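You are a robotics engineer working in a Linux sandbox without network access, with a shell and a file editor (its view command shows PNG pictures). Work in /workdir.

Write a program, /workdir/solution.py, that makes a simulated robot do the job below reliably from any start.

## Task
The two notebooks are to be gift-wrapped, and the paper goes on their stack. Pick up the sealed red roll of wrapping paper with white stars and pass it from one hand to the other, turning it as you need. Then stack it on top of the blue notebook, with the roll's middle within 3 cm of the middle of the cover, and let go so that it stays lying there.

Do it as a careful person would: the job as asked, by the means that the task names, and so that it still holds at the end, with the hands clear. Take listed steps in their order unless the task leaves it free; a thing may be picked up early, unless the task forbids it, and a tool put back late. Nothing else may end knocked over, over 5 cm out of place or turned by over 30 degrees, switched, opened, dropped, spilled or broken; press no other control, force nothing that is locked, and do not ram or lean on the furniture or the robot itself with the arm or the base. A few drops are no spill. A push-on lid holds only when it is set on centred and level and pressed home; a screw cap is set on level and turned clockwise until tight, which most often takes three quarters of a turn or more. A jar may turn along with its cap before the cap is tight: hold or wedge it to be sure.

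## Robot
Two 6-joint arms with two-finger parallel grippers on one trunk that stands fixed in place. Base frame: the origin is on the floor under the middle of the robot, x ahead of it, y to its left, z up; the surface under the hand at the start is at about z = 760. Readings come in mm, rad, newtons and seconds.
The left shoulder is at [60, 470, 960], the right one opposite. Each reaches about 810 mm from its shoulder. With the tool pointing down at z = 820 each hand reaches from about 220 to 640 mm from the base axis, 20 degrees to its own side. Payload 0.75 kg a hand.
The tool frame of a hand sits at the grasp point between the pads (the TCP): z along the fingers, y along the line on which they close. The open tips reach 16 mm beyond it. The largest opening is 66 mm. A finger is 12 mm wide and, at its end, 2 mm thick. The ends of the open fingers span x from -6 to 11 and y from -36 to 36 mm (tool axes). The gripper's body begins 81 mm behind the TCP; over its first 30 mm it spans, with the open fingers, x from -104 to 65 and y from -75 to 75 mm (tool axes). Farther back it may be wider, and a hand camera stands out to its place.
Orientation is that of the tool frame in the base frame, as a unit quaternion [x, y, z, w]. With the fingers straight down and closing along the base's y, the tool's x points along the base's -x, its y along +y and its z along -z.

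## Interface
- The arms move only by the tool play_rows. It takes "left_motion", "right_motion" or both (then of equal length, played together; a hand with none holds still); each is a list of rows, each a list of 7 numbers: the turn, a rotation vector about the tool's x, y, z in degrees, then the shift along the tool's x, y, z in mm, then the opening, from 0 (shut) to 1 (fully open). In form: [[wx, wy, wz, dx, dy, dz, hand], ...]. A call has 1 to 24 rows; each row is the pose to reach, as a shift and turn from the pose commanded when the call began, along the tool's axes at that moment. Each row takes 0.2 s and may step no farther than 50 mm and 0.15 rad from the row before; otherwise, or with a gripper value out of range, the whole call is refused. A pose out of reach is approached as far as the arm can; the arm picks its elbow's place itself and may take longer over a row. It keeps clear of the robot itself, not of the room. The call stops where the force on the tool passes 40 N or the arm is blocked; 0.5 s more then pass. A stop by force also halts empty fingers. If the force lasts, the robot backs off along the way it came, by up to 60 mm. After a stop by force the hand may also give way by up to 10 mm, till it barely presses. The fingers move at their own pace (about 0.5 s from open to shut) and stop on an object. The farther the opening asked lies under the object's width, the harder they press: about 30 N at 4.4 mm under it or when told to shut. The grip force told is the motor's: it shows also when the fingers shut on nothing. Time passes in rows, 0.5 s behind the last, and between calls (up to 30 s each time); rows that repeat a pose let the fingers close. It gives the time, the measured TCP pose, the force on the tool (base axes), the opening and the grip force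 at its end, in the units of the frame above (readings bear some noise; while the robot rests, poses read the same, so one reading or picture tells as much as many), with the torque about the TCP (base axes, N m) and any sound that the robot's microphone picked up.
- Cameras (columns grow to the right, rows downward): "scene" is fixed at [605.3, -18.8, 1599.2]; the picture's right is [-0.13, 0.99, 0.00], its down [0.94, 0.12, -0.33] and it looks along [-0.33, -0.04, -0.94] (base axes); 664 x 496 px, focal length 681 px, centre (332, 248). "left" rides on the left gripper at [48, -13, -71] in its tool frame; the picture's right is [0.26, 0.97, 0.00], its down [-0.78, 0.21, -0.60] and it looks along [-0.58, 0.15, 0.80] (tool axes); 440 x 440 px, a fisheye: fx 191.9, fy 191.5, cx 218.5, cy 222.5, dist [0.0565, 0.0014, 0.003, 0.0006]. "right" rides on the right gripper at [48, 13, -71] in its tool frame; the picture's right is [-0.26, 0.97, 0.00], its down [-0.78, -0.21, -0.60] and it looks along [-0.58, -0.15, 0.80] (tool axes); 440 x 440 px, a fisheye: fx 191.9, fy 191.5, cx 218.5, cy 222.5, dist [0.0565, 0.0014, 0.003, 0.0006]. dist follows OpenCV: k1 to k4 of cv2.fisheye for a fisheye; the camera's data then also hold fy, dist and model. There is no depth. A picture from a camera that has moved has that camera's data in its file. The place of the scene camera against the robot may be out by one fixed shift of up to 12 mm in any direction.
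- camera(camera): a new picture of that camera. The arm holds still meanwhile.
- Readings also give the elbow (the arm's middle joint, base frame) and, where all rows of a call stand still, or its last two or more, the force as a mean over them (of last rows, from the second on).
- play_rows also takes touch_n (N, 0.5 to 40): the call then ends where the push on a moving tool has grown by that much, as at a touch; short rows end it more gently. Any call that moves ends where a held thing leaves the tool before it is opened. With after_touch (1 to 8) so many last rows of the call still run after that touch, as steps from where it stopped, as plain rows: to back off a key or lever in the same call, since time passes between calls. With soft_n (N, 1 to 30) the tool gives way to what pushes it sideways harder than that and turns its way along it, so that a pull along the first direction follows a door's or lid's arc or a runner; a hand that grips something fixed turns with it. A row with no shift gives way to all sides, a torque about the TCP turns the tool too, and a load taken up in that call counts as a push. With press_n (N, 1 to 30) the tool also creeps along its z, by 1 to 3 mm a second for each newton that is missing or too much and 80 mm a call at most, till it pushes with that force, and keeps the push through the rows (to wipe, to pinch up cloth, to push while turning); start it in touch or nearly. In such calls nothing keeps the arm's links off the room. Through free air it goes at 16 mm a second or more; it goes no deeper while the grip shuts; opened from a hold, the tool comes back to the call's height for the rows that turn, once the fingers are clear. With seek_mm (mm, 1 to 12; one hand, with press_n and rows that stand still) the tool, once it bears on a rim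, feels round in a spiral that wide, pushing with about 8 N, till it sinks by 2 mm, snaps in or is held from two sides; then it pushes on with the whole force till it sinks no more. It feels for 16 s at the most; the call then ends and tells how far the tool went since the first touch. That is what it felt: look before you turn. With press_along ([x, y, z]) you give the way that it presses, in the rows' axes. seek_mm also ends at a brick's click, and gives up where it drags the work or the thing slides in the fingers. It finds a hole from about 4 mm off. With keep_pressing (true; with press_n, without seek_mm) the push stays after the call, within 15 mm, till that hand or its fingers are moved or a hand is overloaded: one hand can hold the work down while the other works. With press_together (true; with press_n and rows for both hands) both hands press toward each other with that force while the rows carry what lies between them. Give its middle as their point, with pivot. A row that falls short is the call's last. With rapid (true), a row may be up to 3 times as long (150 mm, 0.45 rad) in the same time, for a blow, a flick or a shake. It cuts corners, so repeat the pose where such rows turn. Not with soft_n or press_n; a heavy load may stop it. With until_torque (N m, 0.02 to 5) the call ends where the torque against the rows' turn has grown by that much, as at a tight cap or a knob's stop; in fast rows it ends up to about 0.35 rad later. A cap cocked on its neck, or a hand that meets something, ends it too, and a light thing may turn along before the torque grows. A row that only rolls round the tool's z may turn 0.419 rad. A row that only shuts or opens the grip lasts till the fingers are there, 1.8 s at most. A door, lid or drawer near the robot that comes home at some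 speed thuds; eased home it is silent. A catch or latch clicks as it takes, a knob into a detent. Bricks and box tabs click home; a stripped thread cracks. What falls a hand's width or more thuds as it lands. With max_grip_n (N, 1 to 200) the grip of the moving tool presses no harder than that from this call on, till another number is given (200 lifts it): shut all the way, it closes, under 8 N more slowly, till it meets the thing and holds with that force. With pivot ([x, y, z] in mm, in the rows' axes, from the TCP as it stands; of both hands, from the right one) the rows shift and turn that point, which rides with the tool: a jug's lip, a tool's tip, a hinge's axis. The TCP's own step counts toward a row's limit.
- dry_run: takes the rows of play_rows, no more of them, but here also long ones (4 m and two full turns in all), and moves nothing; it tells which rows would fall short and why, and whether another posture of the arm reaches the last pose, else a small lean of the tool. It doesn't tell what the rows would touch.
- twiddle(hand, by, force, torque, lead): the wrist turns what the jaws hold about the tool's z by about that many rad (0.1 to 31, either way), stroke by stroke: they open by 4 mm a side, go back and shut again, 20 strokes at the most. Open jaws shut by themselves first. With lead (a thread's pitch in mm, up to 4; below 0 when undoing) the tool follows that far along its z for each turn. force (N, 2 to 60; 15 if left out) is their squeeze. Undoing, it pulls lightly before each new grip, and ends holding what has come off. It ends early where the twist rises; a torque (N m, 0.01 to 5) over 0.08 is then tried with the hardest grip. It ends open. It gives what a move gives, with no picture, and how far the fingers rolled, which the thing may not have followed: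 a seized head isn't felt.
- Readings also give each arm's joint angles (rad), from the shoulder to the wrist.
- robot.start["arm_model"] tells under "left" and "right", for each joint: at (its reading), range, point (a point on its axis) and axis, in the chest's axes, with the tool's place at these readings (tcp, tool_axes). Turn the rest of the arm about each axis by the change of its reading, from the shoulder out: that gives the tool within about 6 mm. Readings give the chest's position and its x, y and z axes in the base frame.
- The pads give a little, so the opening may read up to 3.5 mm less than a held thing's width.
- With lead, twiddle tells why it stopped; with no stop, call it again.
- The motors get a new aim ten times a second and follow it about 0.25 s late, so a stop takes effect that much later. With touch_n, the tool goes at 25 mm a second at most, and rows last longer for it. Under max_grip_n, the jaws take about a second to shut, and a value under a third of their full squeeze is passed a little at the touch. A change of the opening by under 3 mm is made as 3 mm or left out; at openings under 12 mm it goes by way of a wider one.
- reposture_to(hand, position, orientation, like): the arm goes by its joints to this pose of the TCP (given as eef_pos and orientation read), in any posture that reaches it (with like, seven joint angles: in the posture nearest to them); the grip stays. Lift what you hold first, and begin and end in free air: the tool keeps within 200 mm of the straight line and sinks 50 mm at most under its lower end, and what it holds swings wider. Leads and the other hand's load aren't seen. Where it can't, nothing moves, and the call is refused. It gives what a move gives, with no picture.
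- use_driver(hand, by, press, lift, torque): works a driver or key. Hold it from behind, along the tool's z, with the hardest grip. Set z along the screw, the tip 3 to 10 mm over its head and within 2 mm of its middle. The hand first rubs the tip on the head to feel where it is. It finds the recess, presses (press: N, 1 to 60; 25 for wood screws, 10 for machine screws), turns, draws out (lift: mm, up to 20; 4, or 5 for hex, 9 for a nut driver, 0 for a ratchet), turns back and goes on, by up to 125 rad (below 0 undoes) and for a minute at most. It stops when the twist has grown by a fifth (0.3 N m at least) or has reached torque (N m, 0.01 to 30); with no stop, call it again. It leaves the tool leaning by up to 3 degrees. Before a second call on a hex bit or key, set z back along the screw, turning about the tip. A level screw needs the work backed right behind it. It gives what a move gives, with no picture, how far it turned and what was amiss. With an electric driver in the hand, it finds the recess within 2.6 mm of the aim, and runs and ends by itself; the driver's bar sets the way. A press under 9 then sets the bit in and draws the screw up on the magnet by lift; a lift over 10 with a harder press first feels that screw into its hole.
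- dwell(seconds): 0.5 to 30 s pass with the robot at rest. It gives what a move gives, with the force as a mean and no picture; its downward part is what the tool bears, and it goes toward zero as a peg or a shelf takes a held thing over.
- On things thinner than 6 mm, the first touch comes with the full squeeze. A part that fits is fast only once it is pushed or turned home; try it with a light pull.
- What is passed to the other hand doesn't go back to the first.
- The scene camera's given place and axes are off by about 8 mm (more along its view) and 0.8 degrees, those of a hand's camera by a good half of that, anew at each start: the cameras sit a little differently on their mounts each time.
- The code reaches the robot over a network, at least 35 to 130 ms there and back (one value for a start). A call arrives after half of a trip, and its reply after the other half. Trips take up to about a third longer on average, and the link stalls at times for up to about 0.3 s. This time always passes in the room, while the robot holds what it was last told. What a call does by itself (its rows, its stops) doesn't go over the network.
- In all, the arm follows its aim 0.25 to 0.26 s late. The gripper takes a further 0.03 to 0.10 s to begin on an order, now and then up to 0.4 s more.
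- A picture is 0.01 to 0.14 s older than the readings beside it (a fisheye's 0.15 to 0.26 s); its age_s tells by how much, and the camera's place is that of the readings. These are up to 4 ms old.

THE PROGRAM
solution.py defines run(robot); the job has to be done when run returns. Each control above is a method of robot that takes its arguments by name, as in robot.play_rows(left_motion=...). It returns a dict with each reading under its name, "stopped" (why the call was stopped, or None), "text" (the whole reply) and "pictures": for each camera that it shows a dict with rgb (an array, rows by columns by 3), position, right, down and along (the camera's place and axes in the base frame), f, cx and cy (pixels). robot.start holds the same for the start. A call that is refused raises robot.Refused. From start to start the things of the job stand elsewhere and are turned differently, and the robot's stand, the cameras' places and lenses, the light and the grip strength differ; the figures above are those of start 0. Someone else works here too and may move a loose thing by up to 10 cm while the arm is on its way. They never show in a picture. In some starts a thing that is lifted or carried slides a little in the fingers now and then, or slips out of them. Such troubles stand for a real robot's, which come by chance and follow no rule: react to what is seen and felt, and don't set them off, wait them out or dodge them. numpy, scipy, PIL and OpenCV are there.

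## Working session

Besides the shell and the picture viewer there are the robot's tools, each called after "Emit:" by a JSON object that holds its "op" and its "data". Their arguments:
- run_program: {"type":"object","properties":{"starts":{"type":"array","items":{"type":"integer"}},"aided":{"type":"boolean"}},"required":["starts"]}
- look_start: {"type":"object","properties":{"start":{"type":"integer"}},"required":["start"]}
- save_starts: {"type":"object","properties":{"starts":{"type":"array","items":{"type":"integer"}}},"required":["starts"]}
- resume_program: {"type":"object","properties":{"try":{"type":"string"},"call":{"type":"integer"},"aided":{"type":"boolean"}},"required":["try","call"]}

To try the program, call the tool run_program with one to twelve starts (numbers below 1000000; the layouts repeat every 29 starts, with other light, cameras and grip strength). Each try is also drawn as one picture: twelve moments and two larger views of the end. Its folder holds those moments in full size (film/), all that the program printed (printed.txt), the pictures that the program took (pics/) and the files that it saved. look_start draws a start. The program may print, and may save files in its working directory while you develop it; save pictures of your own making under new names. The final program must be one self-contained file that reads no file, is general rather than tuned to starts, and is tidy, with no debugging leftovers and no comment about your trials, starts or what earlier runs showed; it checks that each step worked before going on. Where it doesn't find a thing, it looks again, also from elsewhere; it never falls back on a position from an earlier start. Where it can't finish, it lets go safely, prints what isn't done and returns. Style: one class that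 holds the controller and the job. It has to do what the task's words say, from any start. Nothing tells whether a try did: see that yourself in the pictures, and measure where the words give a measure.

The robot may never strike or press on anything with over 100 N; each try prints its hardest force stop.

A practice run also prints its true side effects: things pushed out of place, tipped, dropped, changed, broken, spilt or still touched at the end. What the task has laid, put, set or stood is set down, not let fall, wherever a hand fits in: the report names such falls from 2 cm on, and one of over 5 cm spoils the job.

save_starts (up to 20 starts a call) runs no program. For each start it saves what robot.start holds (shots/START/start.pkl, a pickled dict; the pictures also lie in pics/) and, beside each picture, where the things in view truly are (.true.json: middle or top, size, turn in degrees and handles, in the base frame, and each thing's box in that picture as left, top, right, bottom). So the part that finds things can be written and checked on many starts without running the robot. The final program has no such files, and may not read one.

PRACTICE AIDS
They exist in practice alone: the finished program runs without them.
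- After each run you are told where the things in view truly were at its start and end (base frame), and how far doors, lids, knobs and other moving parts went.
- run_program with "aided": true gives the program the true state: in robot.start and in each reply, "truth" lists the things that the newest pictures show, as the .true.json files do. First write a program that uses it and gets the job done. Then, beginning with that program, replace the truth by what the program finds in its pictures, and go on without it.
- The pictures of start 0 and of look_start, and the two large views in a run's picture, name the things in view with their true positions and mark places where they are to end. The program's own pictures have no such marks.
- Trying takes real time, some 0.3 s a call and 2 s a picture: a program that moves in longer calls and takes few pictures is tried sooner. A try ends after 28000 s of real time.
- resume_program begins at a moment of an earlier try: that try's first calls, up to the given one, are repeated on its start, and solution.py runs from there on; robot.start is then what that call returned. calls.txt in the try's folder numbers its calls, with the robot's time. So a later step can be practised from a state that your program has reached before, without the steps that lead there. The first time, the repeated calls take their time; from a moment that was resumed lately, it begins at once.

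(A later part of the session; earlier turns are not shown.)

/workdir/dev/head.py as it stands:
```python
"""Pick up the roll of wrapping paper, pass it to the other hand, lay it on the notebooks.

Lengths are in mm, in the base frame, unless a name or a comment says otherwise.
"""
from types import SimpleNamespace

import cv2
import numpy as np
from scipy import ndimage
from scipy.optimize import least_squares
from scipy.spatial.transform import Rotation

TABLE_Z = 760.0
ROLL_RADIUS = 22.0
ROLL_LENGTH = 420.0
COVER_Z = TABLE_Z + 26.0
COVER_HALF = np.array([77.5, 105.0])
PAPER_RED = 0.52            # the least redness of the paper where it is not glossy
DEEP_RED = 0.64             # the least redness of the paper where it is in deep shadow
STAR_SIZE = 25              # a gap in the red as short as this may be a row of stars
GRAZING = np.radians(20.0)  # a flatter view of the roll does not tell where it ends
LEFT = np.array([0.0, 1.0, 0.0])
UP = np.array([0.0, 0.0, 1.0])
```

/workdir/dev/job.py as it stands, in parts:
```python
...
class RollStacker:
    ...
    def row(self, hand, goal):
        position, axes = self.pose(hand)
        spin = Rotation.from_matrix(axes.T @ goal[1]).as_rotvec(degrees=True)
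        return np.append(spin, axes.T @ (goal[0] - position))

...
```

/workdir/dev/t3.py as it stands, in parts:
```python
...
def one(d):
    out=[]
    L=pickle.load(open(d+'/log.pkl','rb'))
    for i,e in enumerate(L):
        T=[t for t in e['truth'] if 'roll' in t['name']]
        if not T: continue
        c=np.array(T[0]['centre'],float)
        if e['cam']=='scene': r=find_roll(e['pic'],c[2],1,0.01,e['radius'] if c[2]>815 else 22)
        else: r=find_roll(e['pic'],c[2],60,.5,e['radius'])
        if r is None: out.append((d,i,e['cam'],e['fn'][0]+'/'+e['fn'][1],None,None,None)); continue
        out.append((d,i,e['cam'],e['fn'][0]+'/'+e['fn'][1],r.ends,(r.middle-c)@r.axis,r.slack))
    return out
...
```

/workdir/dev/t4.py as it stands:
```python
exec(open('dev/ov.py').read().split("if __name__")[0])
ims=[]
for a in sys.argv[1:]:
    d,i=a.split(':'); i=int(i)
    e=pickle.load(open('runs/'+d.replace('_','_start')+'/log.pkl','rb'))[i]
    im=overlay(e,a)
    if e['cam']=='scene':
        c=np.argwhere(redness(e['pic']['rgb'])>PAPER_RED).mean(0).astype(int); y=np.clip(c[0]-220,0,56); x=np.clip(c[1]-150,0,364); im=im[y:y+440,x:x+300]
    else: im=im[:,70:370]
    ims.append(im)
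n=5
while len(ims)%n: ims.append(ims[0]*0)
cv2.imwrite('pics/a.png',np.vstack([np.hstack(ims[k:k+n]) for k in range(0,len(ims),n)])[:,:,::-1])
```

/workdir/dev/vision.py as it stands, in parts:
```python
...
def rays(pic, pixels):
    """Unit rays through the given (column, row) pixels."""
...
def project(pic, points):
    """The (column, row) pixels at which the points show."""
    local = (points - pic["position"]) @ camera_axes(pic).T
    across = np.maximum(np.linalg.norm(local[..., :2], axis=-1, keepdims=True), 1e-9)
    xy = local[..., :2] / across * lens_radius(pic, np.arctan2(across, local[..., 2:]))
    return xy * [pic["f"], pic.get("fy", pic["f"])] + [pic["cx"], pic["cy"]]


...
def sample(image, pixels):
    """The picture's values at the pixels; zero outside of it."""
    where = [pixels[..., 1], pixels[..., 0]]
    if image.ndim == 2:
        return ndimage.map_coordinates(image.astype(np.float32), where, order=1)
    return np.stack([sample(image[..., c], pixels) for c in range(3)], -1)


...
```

```bash
cd /workdir && python3 dev/t4.py 018_1057:4 018_1057:5 018_1057:6 018_1051:4 018_1051:5; grep "stopped in" runs/018_start1057/dev.txt | cut -c1-50; grep -v "miss\|play" runs/018_start1057/dev.txt | awk '$1>29' | cut -c1-170; grep -h "stopped in row" -A3 runs/018_start1057/calls.txt | head -5 | cut -c1-400
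```

```text
14.7       play left 6 [-1.1  1.1 25.9] [] -> [284
31.1   take right 110.0 err [ 13.2 -10.1 -92.2   2.4] roll [300.  140.7 786.3] [-2.3  0.7] 1 T[292 140 782] y-90 t0
33.9   take right 55.0 err [  2.2  -2.  -53.8   0.1] roll [301.7 137.6 785.3] [-2.6  0.8] 1 T[292 140 782] y-90 t0
35.9   take right 26.0 err [ -2.    0.8 -24.9   0.5] roll [302.1 137.6 786.1] [-2.6  0.8] 1 T[292 140 782] y-90 t0
37.9   take right 0.0 err [ 1.5 -0.9  0.3  0.3] roll [302.4 137.6 786.6] [-2.5  0.8] 0 T[292 140 782] y-90 t0
39.8   held right off 35.8 foot [-1.7  4.6  3.6] lean 25.1 w 37.2 26.0 d38.0 roll [305.8 137.5 786.2] [-2.2  0.8] T[296 141 782] y-90 t1
43.3   held right off 35.8 foot [-1.6  4.9  3.5] lean 24.8 w 37.2 25.9 d38.0 roll [307.3 137.3 839.6] [-2.6  1.1] T[298 141 836] y-90 t1
47.4   held right off 35.8 foot [-1.5  4.5  3.4] lean 24.9 w 37.2 25.8 d38.0 roll [307.4  -0.3 843.7] [0.1 1.2] T[298   3 840] y-87 t1
51.6   take left 110.0 err [  26.5  -13.6 -126.6    1.9] roll [295.   17.1 816.4] [1.5 2.7] 1 T[299   3 840] y-87 t1
53.0   take left 110.0 err [   0.6   -1.4 -110.4    0.3] roll [294.1  16.3 817.2] [1.4 2.4] 1 T[299   3 840] y-87 t1
54.5   take left 55.0 err [ -5.6  -1.5 -51.8   1.1] roll [292.6  13.5 820.5] [1.1 2. ] 1 T[299   3 840] y-87 t1
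56.5   take left 26.0 err [  1.4  -0.  -25.8   0.5] roll [292.3  13.4 821.4] [1.  1.8] 0 T[299   3 840] y-87 t1
58.4   take left 0.0 err [-0.3 -0.6  0.9  0.3] roll [291.9  13.4 822.7] [0.9 1.8] 0 T[299   3 840] y-87 t1
60.4   held left off -38.9 foot [-0.4  3.   1. ] lean 24.7 w 32.3 28.1 d36.6 roll [291.1  13.4 823. ] [1.4 1.4] T[299   3 839] y-87 t1
69.8   held left off -38.9 foot [ 0.5  2.7 -0.9] lean 25.3 w 33.4 28.0 d36.6 roll [290.9  12.5 824.3] [1.3 2. ] T[298   2 838] y-87 t1
71.1   held left off -38.9 foot [ 0.3  2.8 -0.7] lean 25.1 w 33.4 27.6 d36.6 roll [288.6  13.7 838.9] [1.2 2.4] T[295   3 853] y-87 t1
71.1   scene cover [448.2 118.  786. ] shift [ 1.6 -4.8  0. ] off 189.5 T[295   2 853] y-87 t1 [[450.0, 99.0, 779.0]]
75.0   held left off -38.9 foot [ 0.6  2.8 -1.3] lean 25.3 w 33.4 28.4 d36.6 roll [448.7 111.6 841. ] [-0.3  0.4] T[456 101 857] y-89 t2
75.0   scene cover [448.3 118.5 786. ] shift [-2.8 -0.8  0. ] off 7.0 T[456 101 857] y-89 t2 [[450.0, 99.0, 779.0]]
76.5   held left off -38.9 foot [ 0.5  2.7 -0.9] lean 25.1 w 33.4 28.3 d36.6 roll [445.  118.1 838.9] [-0.5  1.4] T[451 108 855] y-89 t2
76.5   scene cover [448.1 118.6 786. ] shift [-2.3 -1.7  0. ] off 1.4 T[451 108 855] y-89 t2 [[450.0, 99.0, 779.0]]
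94.1   scene cover [448.1 118.3 786. ] shift [-3.  -8.2  0. ] off 7.5 T[452 108 815] y-89 t3 [[450.0, 99.0, 779.0]]
102.0 FREE
104.3 survey roll [448.6 127.9 808.4] [0.5 0. ] 2 cover [448.1 117.7 786. ] T[452 109 808] y-89 t0 [[450.0, 99.0, 779.0], [450.0, 99.0, 766.0]]
```

View /workdir/pics/a.png

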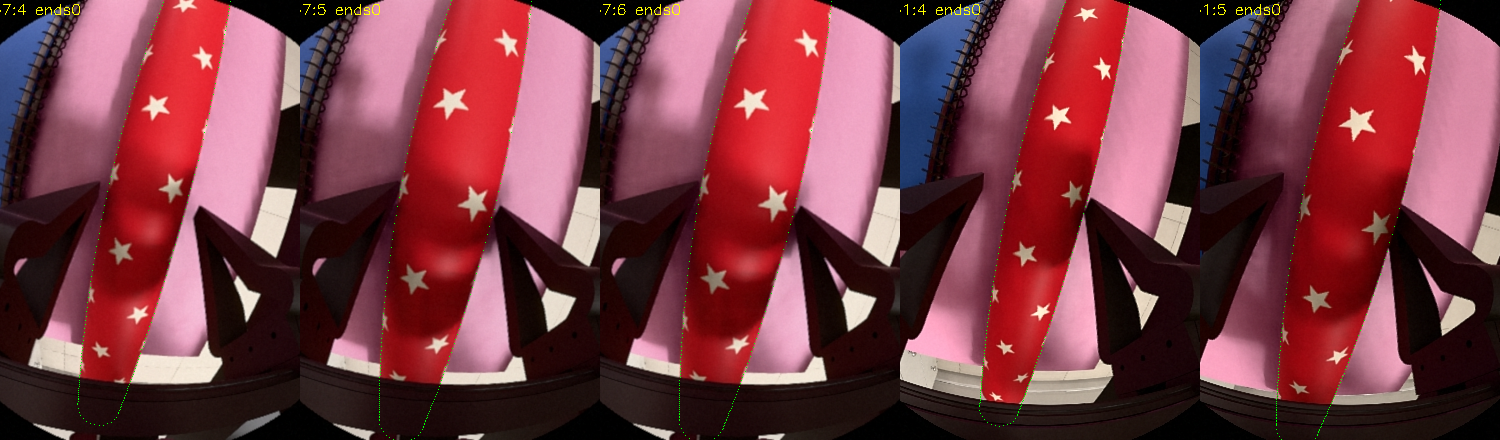

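```bash
cd /workdir && ls shots | tr '\n' ' '; cat > dev/tips0.py <<'EOF'
exec(open('dev/head.py').read()+open('dev/vision.py').read())
import pickle,glob,sys
np.set_printoptions(precision=1,suppress=True,linewidth=200)
ims=[]
for d in sorted(glob.glob('shots/*/start.pkl'),key=lambda s:int(s.split('/')[1]))[:12]:
    S=pickle.load(open(d,'rb')); row=[]
    for h in ('left','right'):
        p=S['pictures'][h]; P=np.array(S[h+'_eef_pos']); R=Rotation.from_quat(S[h+'_orientation']).as_matrix()
        print(d.split('/')[1],h,R.T@(p['position']-P),(R.T@p['along'])*100,p['f'],end=' | ')
        for sg in (-1,1):
            q=project(p,P+R@np.array([11,sg*33,16.])); x,y=np.round(q).astype(int)
            im=cv2.resize(p['rgb'][y-30:y+30,x-30:x+30],None,fx=3,fy=3,interpolation=cv2.INTER_NEAREST); cv2.circle(im,(91,91),2,(0,255,0),-1); row.append(im)
    print(); ims.append(np.hstack(row))
cv2.imwrite('pics/a.png',np.vstack([np.hstack(ims[k:k+2]) for k in range(0,12,2)])[:,:,::-1])
EOF
python3 dev/tips0.py
```

```text
0 1 10 11 12 13 14 15 16 17 18 19 2 3 4 5 6 7 8 9 0 left [ 47.5 -12.3 -71.1] [-57.7  15.1  80.3] 191.9 | 0 right [ 48.3  12.3 -69.1] [-57.7 -15.4  80.2] 191.9 | 
1 left [ 47.8 -13.1 -70.8] [-57.6  15.5  80.3] 191.9 | 1 right [ 48.5  13.2 -69.4] [-57.7 -15.1  80.3] 191.9 | 
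2 left [ 46.5 -13.4 -69.1] [-57.6  15.   80.4] 191.9 | 2 right [ 48.1  13.  -69.4] [-57.5 -15.4  80.4] 191.9 | 
3 left [ 48.6 -11.9 -71.1] [-57.5  15.2  80.4] 191.9 | 3 right [ 47.4  12.4 -69.2] [-57.5 -15.5  80.3] 191.9 | 
4 left [ 48.7 -12.6 -71. ] [-57.6  15.4  80.3] 191.9 | 4 right [ 47.4  12.6 -68.9] [-57.5 -15.4  80.4] 191.9 | 
5 left [ 48.9 -13.2 -70.4] [-57.7  15.4  80.2] 191.9 | 5 right [ 47.6  13.5 -69.3] [-57.5 -15.4  80.3] 191.9 | 
6 left [ 48.  -12.2 -71. ] [-57.7  15.2  80.2] 191.9 | 6 right [ 47.7  12.3 -69.3] [-57.6 -15.3  80.3] 191.9 | 
7 left [ 45.2 -12.  -65.8] [-57.8  15.2  80.2] 191.9 | 7 right [ 47.7  13.2 -69.3] [-57.8 -15.3  80.2] 191.9 | 
8 left [ 48.5 -12.3 -70.8] [-57.7  15.5  80.2] 191.9 | 8 right [ 47.9  12.4 -69.6] [-57.8 -15.2  80.2] 191.9 | 
9 left [ 47.2 -13.  -70.7] [-57.8  15.4  80.2] 191.9 | 9 right [ 48.5  12.8 -68.8] [-57.7 -15.4  80.2] 191.9 | 
10 left [ 47.5 -12.6 -70.7] [-57.7  15.1  80.3] 191.9 | 10 right [ 48.5  12.4 -69.6] [-57.6 -15.3  80.3] 191.9 | 
11 left [ 48.3 -11.9 -70.9] [-57.6  15.2  80.3] 191.9 | 11 right [ 47.8  12.2 -69.1] [-57.8 -15.4  80.1] 191.9 | 
```

View /workdir/pics/a.png

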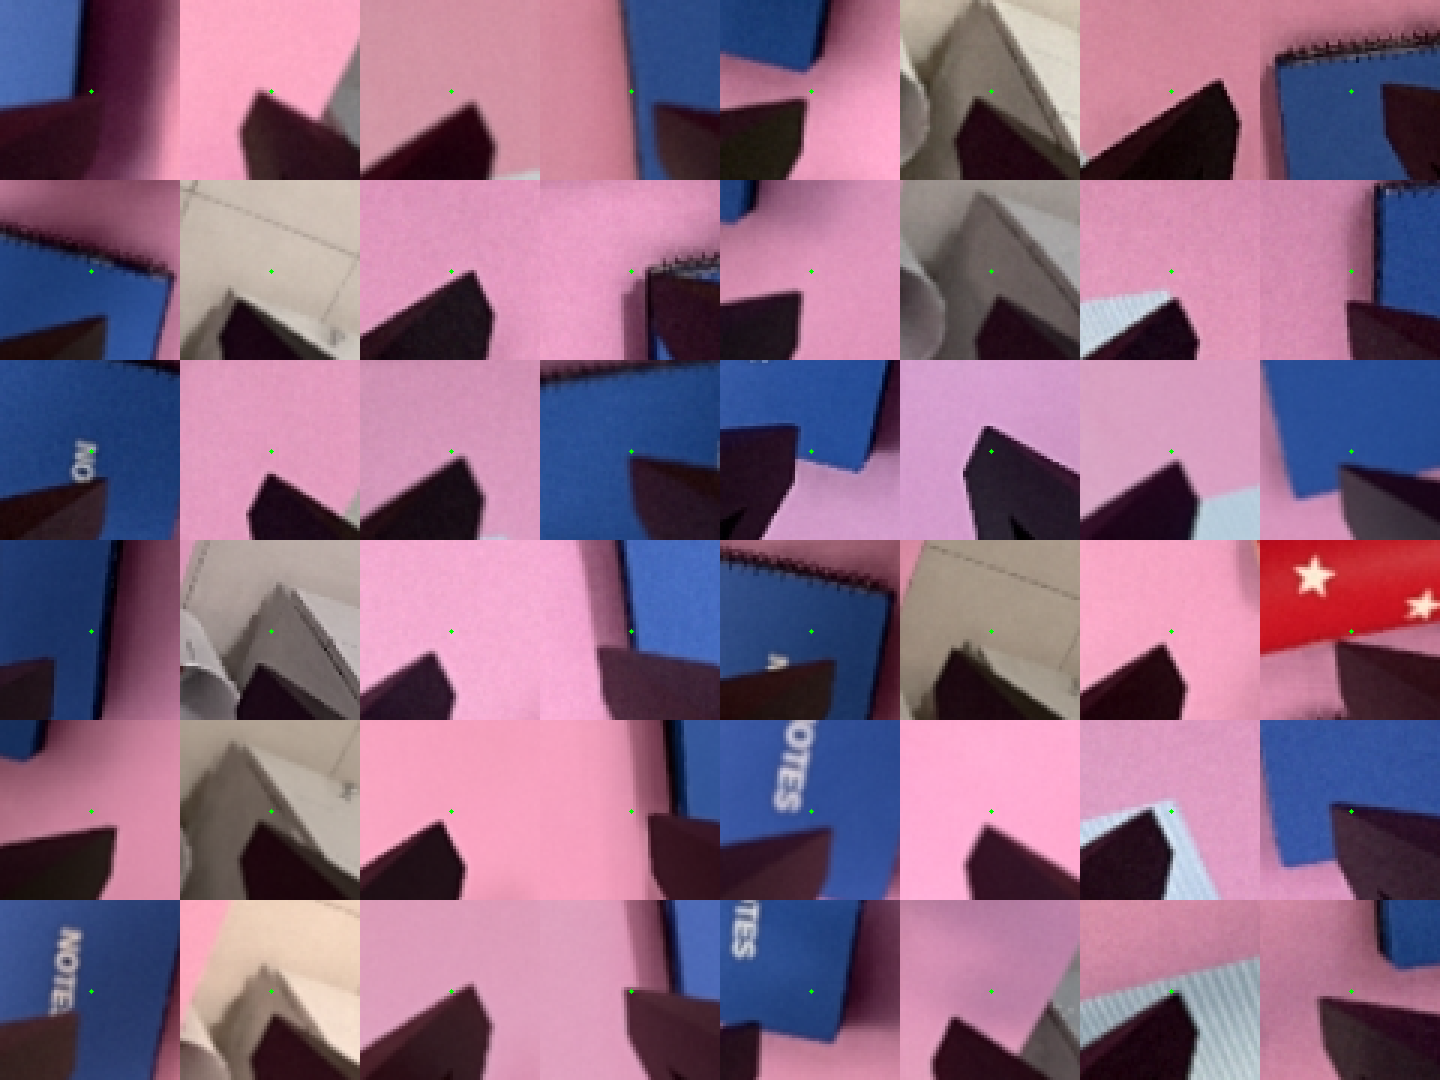

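```bash
cd /workdir && cat > dev/tips1.py <<'EOF'
exec(open('dev/head.py').read()+open('dev/vision.py').read())
import pickle,glob,sys
np.set_printoptions(precision=1,suppress=True,linewidth=200)
def corner_score(rgb,corner,angles,lengths,R=28):
    gy,gx=np.mgrid[-R:R+1,-R:R+1]; grid=np.round(corner)+np.stack([gx,gy],-1)
    D=[np.array([np.cos(np.radians(a)),np.sin(np.radians(a))]) for a in angles]; out=[]
    for k in (0,1):
        d=D[k]; n=np.array([-d[1],d[0]]); n*=np.sign(n@D[1-k])
        P=grid[:,:,None]+np.linspace(2,lengths[k],8)[:,None]*d
        i,o=sample(rgb,P+1.3*n),sample(rgb,P-1.3*n)
        out.append(((o.max(-1)-i.max(-1))/(o.max(-1)+i.max(-1)+20)).mean(-1))
    return grid,np.minimum(*out)+0.25*np.maximum(*out)
ims=[];A=[]
for d in sorted(glob.glob('shots/*/start.pkl'),key=lambda s:int(s.split('/')[1])):
    S=pickle.load(open(d,'rb')); row=[]
    for h in ('left','right'):
        p=S['pictures'][h]; P=np.array(S[h+'_eef_pos']); R=Rotation.from_quat(S[h+'_orientation']).as_matrix(); found=[]
        for sg in (-1,1):
            q=project(p,P+R@np.array([11,sg*33,16.]))
            near=(sg<0)==(h=='left'); ang=np.array([168,96] if near else [33,114])
            if h=='right': ang=180-ang
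            # refine the directions too
            best=None
            grid,sc=corner_score(p['rgb'],q,ang,(24,12)); k=np.unravel_index(sc.argmax(),sc.shape); c=grid[k]
            bs=(-9,)
            if len(sys.argv)>1:
              for a0 in range(-9,10,3):
                for a1 in range(-9,10,3):
                    g,s2=corner_score(p['rgb'],c,ang+[a0,a1],(24,12),2)
                    if s2.max()>bs[0]: bs=(s2.max(),a0,a1)
              A.append((near,bs[1]*(1 if h=='left' else -1),bs[2]*(1 if h=='left' else -1)))
            x,y=np.round(q).astype(int); found.append((c,sc.max()))
            im=cv2.resize(p['rgb'][y-20:y+20,x-20:x+20],None,fx=3,fy=3,interpolation=cv2.INTER_NEAREST); cv2.circle(im,tuple(int(v) for v in (c-[x-20,y-20])*3+1),1,(0,255,0),-1); row.append(im)
        D=rays(p,np.array([f[0] for f in found]))@R; T=np.array([[11,-33,16.],[11,33,16]])
        M=np.eye(3)-D[:,:,None]*D[:,None]; eye=np.linalg.solve(M.sum(0),np.einsum('kij,kj->i',M,T))
        res=np.linalg.norm(np.einsum('kij,kj->ki',M,T-eye))
        print(d.split('/')[1],h,'%.2f %.2f'%(found[0][1],found[1][1]),eye-R.T@(p['position']-P),'res %.1f'%res,end=' | ')
    print(); ims.append(np.hstack(row))
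if A:
    A=np.array(A)
    for n in (1,0): print(n,np.median(A[A[:,0]==n],0),A[A[:,0]==n].mean(0),A[A[:,0]==n].std(0))
ims.append(ims[0]*0)
cv2.imwrite('pics/a.png',np.vstack([np.hstack(ims[k:k+3]) for k in range(0,21,3)])[:,:,::-1])
EOF
python3 dev/tips1.py r
```

```text
0 left 0.13 0.51 [ 2.6 -1.  -7. ] res 0.2 | 0 right 0.59 0.41 [ 2.4 -3.1  1.2] res 0.7 | 
1 left 0.64 0.44 [ 2.5  1.4 -2.5] res 0.2 | 1 right 0.80 0.52 [ 2.5 -6.8 -6.4] res 0.8 | 
2 left 0.57 0.67 [11.5 -1.4 -8.9] res 0.2 | 2 right 0.73 0.47 [ 1.4 -2.6 -2.6] res 0.5 | 
3 left 0.70 0.44 [ 1.2 -0.2  4.9] res 0.1 | 3 right 0.77 0.58 [ 5.2  1.5 -0.9] res 0.6 | 
4 left 0.43 0.81 [ 5.1 -3.  -3.2] res 0.4 | 4 right 0.74 0.47 [ 2.5 -0.1 -2.9] res 0.8 | 
5 left 0.45 0.69 [-4.6  2.9 -1.5] res 0.3 | 5 right 0.69 0.40 [ 3.3  1.6 -3.6] res 0.3 | 
6 left 0.45 0.51 [2.5 3.4 7. ] res 0.3 | 6 right 0.60 0.37 [ 2.1  5.2 -0.9] res 0.7 | 
7 left 0.46 0.61 [ 10.8  -1.4 -14.4] res 0.5 | 7 right 0.69 0.50 [1.2 2.8 0. ] res 0.9 | 
8 left 0.66 0.43 [ 5.7 -2.6 -9. ] res 0.3 | 8 right 0.71 0.37 [-2.4 -0.9  6.4] res 0.7 | 
9 left 0.41 0.58 [ 4.7 -2.8 -5.6] res 0.2 | 9 right 0.72 0.43 [-2.3  3.1 -0.4] res 0.1 | 
10 left 0.28 0.46 [ 1.4 -0.1  4.4] res 0.2 | 10 right 0.51 0.29 [ 2.2 -0.7 -7.5] res 0.3 | 
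11 left 0.60 0.70 [4.8 6.9 3.9] res 0.1 | 11 right 0.66 0.53 [ 3.5  3.5 -9.7] res 0.3 | 
12 left 0.50 0.76 [ 1.5  1.2 -2.3] res 1.0 | 12 right 0.71 0.45 [ 1.5 -0.8 -2.1] res 0.5 | 
13 left 0.52 0.30 [ 1.   2.3 -0.3] res 0.5 | 13 right 0.62 0.38 [ 5.3 -0.7 -5.1] res 0.7 | 
14 left 0.53 0.48 [ 3.6  0.3 -9.7] res 0.2 | 14 right 0.74 0.40 [ 3.6 -3.3 -5.3] res 0.9 | 
15 left 0.39 0.57 [-1.6 -3.6 -2.6] res 0.0 | 15 right 0.63 0.41 [-1.9  0.8  1.8] res 0.1 | 
16 left 0.57 0.71 [ 0.8 -0.5  4.8] res 0.6 | 16 right 0.68 0.49 [-3.6  3.5 -3.1] res 0.4 | 
17 left 0.52 0.64 [ 2.7  0.2 -0.7] res 0.9 | 17 right 0.69 0.50 [ 0.7 -0.7  0.7] res 0.2 | 
18 left 0.37 0.50 [0.6 0.6 1.8] res 0.1 | 18 right 0.78 0.41 [ 3.2 -0.1 -6.3] res 0.9 | 
19 left 0.34 0.50 [ 6.1  0.5 -6.5] res 0.1 | 19 right 0.71 0.54 [2.9 1.1 1.2] res 0.3 | 
1 [ 1.  3. -3.] [ 1.   3.5 -1.8] [0.  2.3 3.1]
0 [ 0. -3.  3.] [ 0.  -2.5  1.6] [0.  1.4 3.5]
```

View /workdir/pics/a.png

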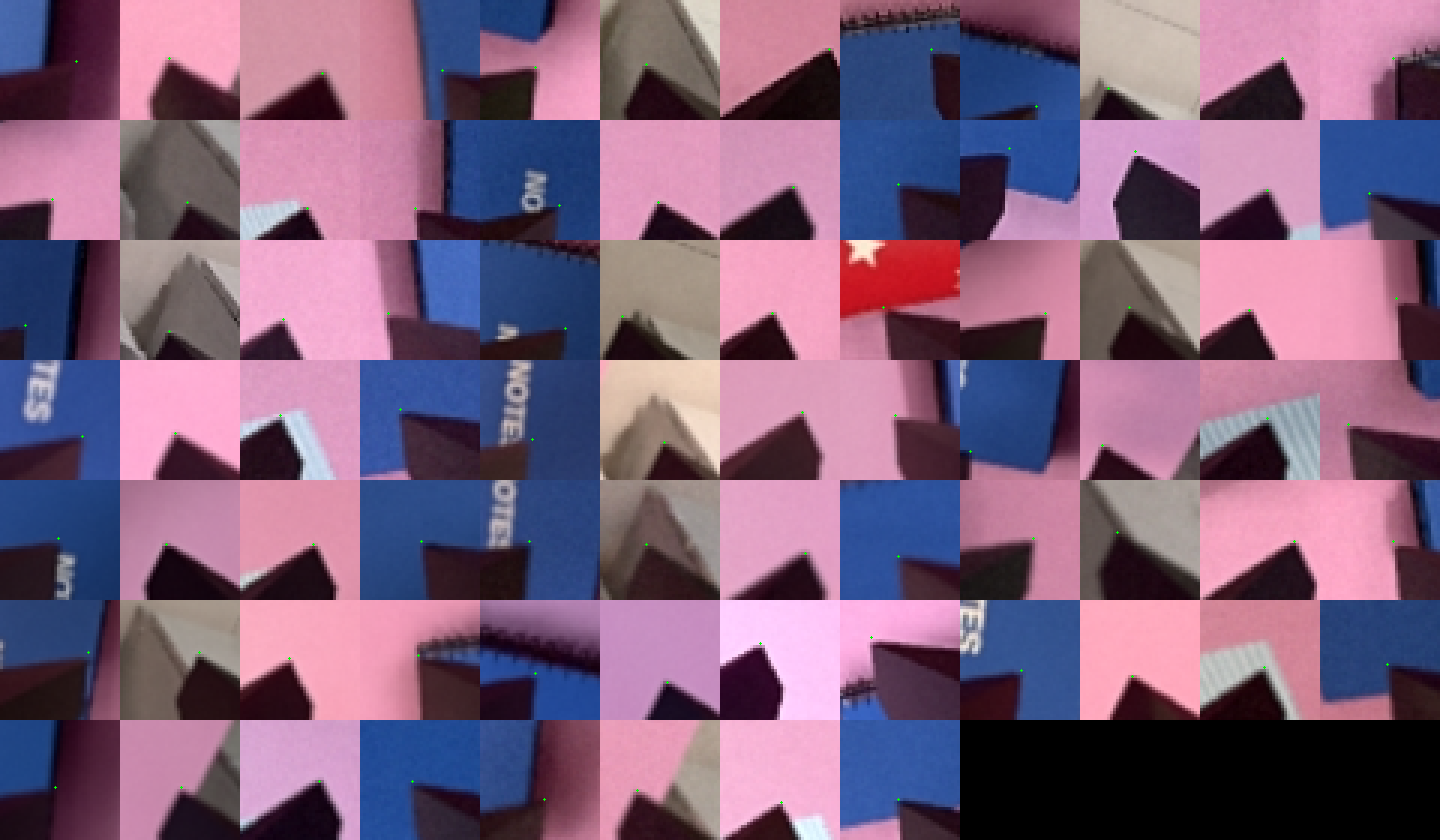

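```bash
cd /workdir && cat > dev/tips2.py <<'EOF'
exec(open('dev/tips1.py').read().split('ims=[];A=[]')[0])
import re
def shift(p,S,h):
    P=np.array(S[h+'_eef_pos']); R=Rotation.from_quat(S[h+'_orientation']).as_matrix(); w=S[h+'_width']/2-0.8; found=[]
    T=np.array([[9.6,-w,16.],[9.6,w,16]])
    for sg,t in zip((-1,1),T):
        ang=np.array([171.5,94] if (sg<0)==(h=='left') else [30.5,115.5])
        if h=='right': ang=180-ang
        grid,sc=corner_score(p['rgb'],project(p,P+R@t),ang,(24,12)); found.append((grid[np.unravel_index(sc.argmax(),sc.shape)],sc.max()))
    D=rays(p,np.array([f[0] for f in found]))@R
    M=np.eye(3)-D[:,:,None]*D[:,None]; eye=np.linalg.solve(M.sum(0),np.einsum('kij,kj->i',M,T))
    return eye-R.T@(p['position']-P),min(f[1] for f in found),R.T@(p['position']-P)
X=[]
for d in sorted(glob.glob('runs/01[4-8]_*')):
    L=pickle.load(open(d+'/log.pkl','rb')); txt=open(d+'/dev.txt').read(); line=d[5:].replace('start','')
    for h in ('left','right'):
        E=[e for e in L if e['cam']==h and e['state'][h+'_width']>55][:4]
        if not E: continue
        Sx=[shift(e['pic'],e['state'],h) for e in E]; V=np.array([s[0] for s in Sx]); m=np.median(V,0)
        f=re.search(r'held %s off \S+ foot \[(.*?)\]'%h,txt)
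        fy=float(f[1].split()[1]) if f else np.nan
        X.append((*m,fy,E[0]['state'][h+'_width']))
        if '1057' in d or '1051' in d or '1020' in d or np.abs(V-m).max()>2.5: print(line,h,'w%.0f'%E[0]['state'][h+'_width'],m,'spread %.1f'%np.abs(V-m).max(),'sc',['%.2f'%s[1] for s in Sx],'given',Sx[0][2],'sd %.1f'%np.std([s[2] for s in Sx],0).max(),'foot y',fy)
X=np.array(X); X=X[~np.isnan(X[:,3])]
print(len(X),'foot y sd %.1f, after correction %.1f'%(X[:,3].std(),(X[:,3]+X[:,1]).std()))
for lo,hi in((55,60),(60,70)):
    Y=X[(X[:,4]>lo)&(X[:,4]<hi)]; print(lo,len(Y),Y[:,:3].mean(0),Y[:,:3].std(0))
EOF
python3 dev/tips2.py
```

```text
014_125 left w66 [-2.3  6.   8.3] spread 25.0 sc ['0.18', '0.19', '0.29', '0.25'] given [ 48.  -12.1 -71.1] sd 0.1 foot y -2.9
014_125 right w58 [10.3 -4.8 -5.1] spread 15.5 sc ['0.12', '0.04', '0.22', '0.20'] given [ 47.2  13.  -69.8] sd 0.2 foot y 0.4
014_154 left w66 [-0.3  0.2 10.1] spread 28.3 sc ['0.19', '0.25', '0.20', '0.23'] given [ 48.1 -13.2 -70.7] sd 0.2 foot y -1.3
014_154 right w58 [ 7.  -5.1 -2.9] spread 11.6 sc ['0.11', '0.05', '0.17', '0.18'] given [ 47.1  12.5 -69.8] sd 0.2 foot y 1.1
014_67 left w66 [ 3.3  5.9 -6.4] spread 10.5 sc ['0.12', '0.17', '0.19', '0.17'] given [ 46.3 -12.3 -68.1] sd 0.2 foot y -4.9
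014_67 right w58 [ 10.3  -4.2 -30. ] spread 35.4 sc ['0.09', '0.06', '0.19', '0.21'] given [ 47.7  12.6 -69.8] sd 0.2 foot y -2.0
014_9 left w66 [ 3.2 -1.9  9.4] spread 8.4 sc ['0.10', '0.21', '0.27', '0.18'] given [ 48.1 -13.4 -70.7] sd 0.2 foot y 3.2
014_9 right w58 [  8.4  -3.2 -20.3] spread 30.4 sc ['0.12', '0.05', '0.19', '0.20'] given [ 47.6  12.1 -69. ] sd 0.3 foot y -2.9
014_96 left w66 [6.9 5.9 0.1] spread 18.5 sc ['0.14', '0.18', '0.18', '0.17'] given [ 47.7 -13.5 -70.9] sd 0.3 foot y -2.0
014_96 right w58 [  9.5  -2.1 -11.2] spread 21.9 sc ['0.14', '0.04', '0.19', '0.20'] given [ 47.1  12.5 -69.7] sd 0.3 foot y -1.0
014_98 left w58 [ 7.8  5.2 -5.5] spread 12.5 sc ['0.13', '0.13', '0.17', '0.22'] given [ 48.5 -13.5 -70.6] sd 0.1 foot y -1.2
014_98 right w66 [  3.6  -0.4 -15.1] spread 22.6 sc ['0.16', '0.16', '0.18', '0.16'] given [ 47.6  12.  -69. ] sd 0.1 foot y -5.0
015_1015 left w58 [-1.7  0.7  2.8] spread 7.0 sc ['0.44', '0.44', '0.28', '0.36'] given [ 47.5 -12.8 -71.2] sd 0.1 foot y 1.2
015_1015 right w66 [-1.7 -3.1  6.6] spread 5.2 sc ['0.22', '0.27', '0.36', '0.44'] given [ 46.8  12.5 -69.5] sd 0.3 foot y 2.3
015_1016 left w66 [  1.3   4.9 -19.3] spread 14.7 sc ['0.15', '0.18', '0.22', '0.25'] given [ 47.3 -12.6 -71.2] sd 0.2 foot y 0.6
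015_1016 right w58 [-4.   1.  -3.4] spread 23.4 sc ['0.22', '0.15', '0.30', '0.34'] given [ 46.8  12.4 -69.6] sd 0.2 foot y -3.1
015_1017 left w66 [-5.6  1.2  8.1] spread 15.0 sc ['0.28', '0.19', '0.32', '0.31'] given [ 47.8 -11.8 -71.2] sd 0.2 foot y 0.6
015_1017 right w58 [ 0.4 -3.7 -3.3] spread 5.7 sc ['0.28', '0.47', '0.45', '0.43'] given [ 47.   13.1 -69.3] sd 0.2 foot y 3.3
015_1018 right w58 [-2.1 -3.3 11.2] spread 6.1 sc ['0.19', '0.16', '0.21', '0.38'] given [ 47.7  13.2 -69.2] sd 0.1 foot y 3.0
015_1019 left w58 [-2.6  2.2  8.1] spread 11.6 sc ['0.27', '0.17', '0.19', '0.11'] given [ 48.2 -13.2 -70.9] sd 0.2 foot y -0.8
015_1019 right w66 [10.   1.5 -1.6] spread 4.1 sc ['0.44', '0.24', '0.24', '0.17'] given [ 47.9  11.9 -69.6] sd 0.3 foot y -1.6
015_1020 left w66 [ 0.9  0.5 11.2] spread 8.4 sc ['0.17', '0.29', '0.21', '0.21'] given [ 48.1 -13.1 -71. ] sd 0.2 foot y -0.3
015_1020 right w58 [-9.3 -7.1 15.4] spread 15.8 sc ['0.26', '0.18', '0.36', '0.33'] given [ 47.3  12.2 -70.3] sd 0.2 foot y 7.3
015_1021 left w66 [-0.3 -3.   6.2] spread 12.7 sc ['0.19', '0.23', '0.28', '0.28'] given [ 47.7 -12.4 -70.9] sd 0.1 foot y 4.5
015_1021 right w58 [2.5 0.2 3.8] spread 9.5 sc ['0.15', '0.27', '0.14', '0.20'] given [ 47.4  13.4 -69.7] sd 0.3 foot y -0.7
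016_1023 left w66 [-0.5  5.9  1.6] spread 16.2 sc ['0.11', '0.22', '0.21', '0.20'] given [ 47.9 -12.4 -70.8] sd 0.3 foot y -4.9
016_1023 right w58 [ 5.3 -1.9  8. ] spread 17.5 sc ['0.12', '0.12', '0.13', '0.15'] given [ 47.1  13.1 -69.8] sd 0.2 foot y 1.4
016_1024 left w66 [-1.1  1.8 11.1] spread 8.4 sc ['0.17', '0.19', '0.23', '0.22'] given [ 48.8 -12.1 -71. ] sd 0.2 foot y -3.0
016_1024 right w58 [-0.3 -3.4 -3.4] spread 29.6 sc ['0.07', '0.07', '0.22', '0.19'] given [ 47.7  13.1 -68.9] sd 0.4 foot y 0.7
016_1025 left w66 [-2.3  0.4  5.5] spread 17.4 sc ['0.19', '0.18', '0.20', '0.20'] given [ 48.2 -12.1 -71.1] sd 0.2 foot y 2.0
016_1025 right w58 [-2.9 -4.4  4.7] spread 2.7 sc ['0.32', '0.58', '0.56', '0.52'] given [ 47.5  13.5 -69.9] sd 0.3 foot y 3.7
016_1026 left w58 [6.  3.8 1.4] spread 24.2 sc ['0.14', '0.05', '0.14', '0.18'] given [ 47.6 -12.2 -70.9] sd 0.2 foot y 0.5
016_1026 right w66 [  7.4  -2.5 -31.1] spread 10.4 sc ['0.19', '0.17', '0.20', '0.21'] given [ 47.5  12.9 -69.6] sd 0.3 foot y -7.6
016_1027 left w58 [ 0.7  3.  -1.8] spread 8.7 sc ['0.08', '0.19', '0.21', '0.32'] given [ 48.4 -11.9 -70.8] sd 0.2 foot y -2.0
016_1027 right w66 [ 3.6 -5.1 -1.2] spread 13.9 sc ['0.17', '0.17', '0.19', '0.19'] given [ 48.   13.2 -69.5] sd 0.1 foot y 2.3
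016_1028 left w66 [-1.1  0.3  8.7] spread 4.4 sc ['0.19', '0.25', '0.47', '0.40'] given [ 47.8 -12.5 -71.2] sd 0.2 foot y 0.3
016_1029 right w58 [-3.3 -0.8  5.2] spread 6.2 sc ['0.06', '0.57', '0.53', '0.54'] given [ 47.7  13.1 -69.6] sd 0.3 foot y 0.2
016_1030 left w66 [-0.3 -2.6 13.4] spread 11.6 sc ['0.43', '0.21', '0.18', '0.19'] given [ 48.6 -12.3 -70.4] sd 0.2 foot y 3.3
016_1030 right w58 [ 5.8 -2.1 -2.9] spread 8.7 sc ['0.60', '0.23', '0.25', '0.22'] given [ 48.   13.  -69.3] sd 0.2 foot y 0.3
016_1031 left w66 [ 0.5  5.2 -6.7] spread 20.6 sc ['0.18', '0.20', '0.19', '0.23'] given [ 48.7 -13.1 -70.6] sd 0.1 foot y -2.4
016_1031 right w58 [-2.3 -2.4  4.4] spread 10.5 sc ['0.46', '0.43', '0.55', '0.54'] given [ 47.7  12.5 -69.5] sd 0.1 foot y 2.3
016_1032 left w66 [ 1.   6.8 -1.9] spread 10.2 sc ['0.16', '0.17', '0.20', '0.27'] given [ 48.  -13.5 -70.7] sd 0.2 foot y -5.1
016_1032 right w58 [-6.5 -1.3 10.9] spread 24.3 sc ['0.47', '0.21', '0.21', '0.46'] given [ 47.2  12.1 -69.4] sd 0.2 foot y 0.4
017_1045 left w66 [  4.9   3.  -15.3] spread 21.3 sc ['0.16', '0.18', '0.25', '0.23'] given [ 47.5 -13.1 -71.2] sd 0.3 foot y 2.0
017_1045 right w58 [ 11.7  -4.8 -17.4] spread 24.1 sc ['0.11', '0.06', '0.15', '0.17'] given [ 47.1  12.9 -70. ] sd 0.2 foot y -1.7
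017_1047 left w66 [  6.9   7.2 -15.3] spread 17.7 sc ['0.18', '0.33', '0.15', '0.20'] given [ 47.8 -12.1 -71. ] sd 0.1 foot y 0.9
017_1047 right w58 [ 0.  -9.2 -4. ] spread 15.8 sc ['0.11', '0.06', '0.14', '0.07'] given [ 47.5  13.1 -70. ] sd 0.2 foot y 3.3
017_1050 left w66 [ 1.5  4.1 -8.2] spread 20.6 sc ['0.14', '0.20', '0.23', '0.20'] given [ 48.7 -12.9 -70.6] sd 0.2 foot y -1.0
017_1052 left w66 [-2.2  2.6 14.5] spread 5.7 sc ['0.10', '0.20', '0.25', '0.23'] given [ 48.5 -12.5 -70.6] sd 0.3 foot y -2.6
017_1052 right w58 [  8.3  -2.  -14.2] spread 17.0 sc ['0.10', '0.14', '0.16', '0.17'] given [ 47.6  12.8 -69.4] sd 0.2 foot y -3.0
017_1056 left w66 [ 1.3  1.8 10.8] spread 22.2 sc ['0.47', '0.11', '0.07', '0.18'] given [ 47.6 -12.8 -71.3] sd 0.3 foot y -2.3
017_1056 right w66 [3.8 0.2 0.4] spread 8.5 sc ['0.13', '0.18', '0.20', '0.28'] given [ 47.2  12.6 -69.8] sd 0.2 foot y -0.5
018_1044 left w66 [  4.6   6.1 -17.8] spread 14.9 sc ['0.17', '0.17', '0.19', '0.15'] given [ 48.2 -13.5 -70.7] sd 0.2 foot y -1.2
018_1044 right w58 [ 1.8 -3.2  3.8] spread 2.7 sc ['0.50', '0.34', '0.27', '0.29'] given [ 47.9  12.4 -69.5] sd 0.2 foot y 2.3
018_1048 left w58 [-3.1  2.2  9.5] spread 11.2 sc ['0.24', '0.22', '0.20', '0.19'] given [ 48.1 -12.6 -70.3] sd 0.2 foot y -2.1
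018_1048 right w58 [-1.4  0.6  3.4] spread 8.1 sc ['0.34', '0.17', '0.32', '0.55'] given [ 47.   13.1 -69.7] sd 0.3 foot y -1.9
018_1051 left w58 [ 3.1  8.  -0.2] spread 0.6 sc ['0.21', '0.23', '0.30', '0.34'] given [ 48.1 -13.8 -70.5] sd 0.3 foot y -7.5
018_1051 right w58 [ 1.8 -2.2  6.3] spread 5.5 sc ['0.17', '0.50', '0.38', '0.55'] given [ 47.1  12.3 -68.8] sd 0.2 foot y 1.6
018_1054 left w66 [0.8 2.9 2.4] spread 7.2 sc ['0.24', '0.30', '0.32', '0.33'] given [ 48.8 -12.8 -70.2] sd 0.2 foot y -2.1
018_1057 left w58 [11.4 -2.2 -8. ] spread 0.2 sc ['0.36', '0.35', '0.29', '0.26'] given [ 44.6 -11.4 -66.8] sd 0.2 foot y 3.0
018_1057 right w58 [-1.7 -4.9  5.8] spread 8.0 sc ['0.33', '0.47', '0.49', '0.48'] given [ 47.2  13.3 -69.7] sd 0.1 foot y 4.6
018_1060 right w66 [-2.7  0.2  0.2] spread 13.3 sc ['0.33', '0.23', '0.32', '0.46'] given [ 46.9  12.1 -69.4] sd 0.2 foot y -0.9
018_1061 right w58 [ 0.1 -3.2  9.6] spread 17.4 sc ['0.11', '0.23', '0.26', '0.58'] given [ 47.6  11.9 -69.1] sd 0.2 foot y 2.4
018_1062 left w66 [-1.2  2.3  5.4] spread 21.2 sc ['0.13', '0.17', '0.19', '0.21'] given [ 48.5 -13.7 -70.6] sd 0.2 foot y 0.2
018_1062 right w58 [-2.1  2.7  3.8] spread 32.6 sc ['0.24', '0.16', '0.23', '0.23'] given [ 47.4  12.3 -69.1] sd 0.1 foot y -4.6
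73 foot y sd 2.9, after correction 3.0
55 39 [ 1.6 -1.   0.1] [5.4 3.6 9.6]
60 34 [1.3 1.9 0.5] [ 3.4  3.2 10.8]
```

```bash
cd /workdir && cat > dev/tips3.py <<'EOF'
exec(open('dev/head.py').read()+open('dev/vision.py').read())
import pickle
np.set_printoptions(precision=2,suppress=True)
S=pickle.load(open('shots/0/start.pkl','rb')); h='left'
p=S['pictures'][h]; P=np.array(S[h+'_eef_pos']); R=Rotation.from_quat(S[h+'_orientation']).as_matrix()
for k,L in ((0,24),(1,12)):
    def f(x):
        out=[]
        for sg,ang in((-1,(171.5,94)),(1,(30.5,115.5))):
            m=np.array([1,sg,1]); a=np.array([9.6,32.2,16.]); q=project(p,P+(np.array([a,a+x])*m)@R.T); d=q[1]-q[0]
            out+=[np.degrees(np.arctan2(d[1],d[0]))-ang[k]]
            if sg==1: out.append(np.linalg.norm(d)-L)
            else: f.len=np.linalg.norm(d)
        return out
    r=least_squares(f,[0,6,-8] if k==0 else [-7,0,0]); print(r.x,r.fun,f.len)
EOF
python3 dev/tips3.py
```

```text
[  3.63   4.86 -15.33] [-0. -0.  0.] 20.232672184108015
[-6.42 -0.58 -1.29] [-0. -0.  0.] 12.986380767105388
```

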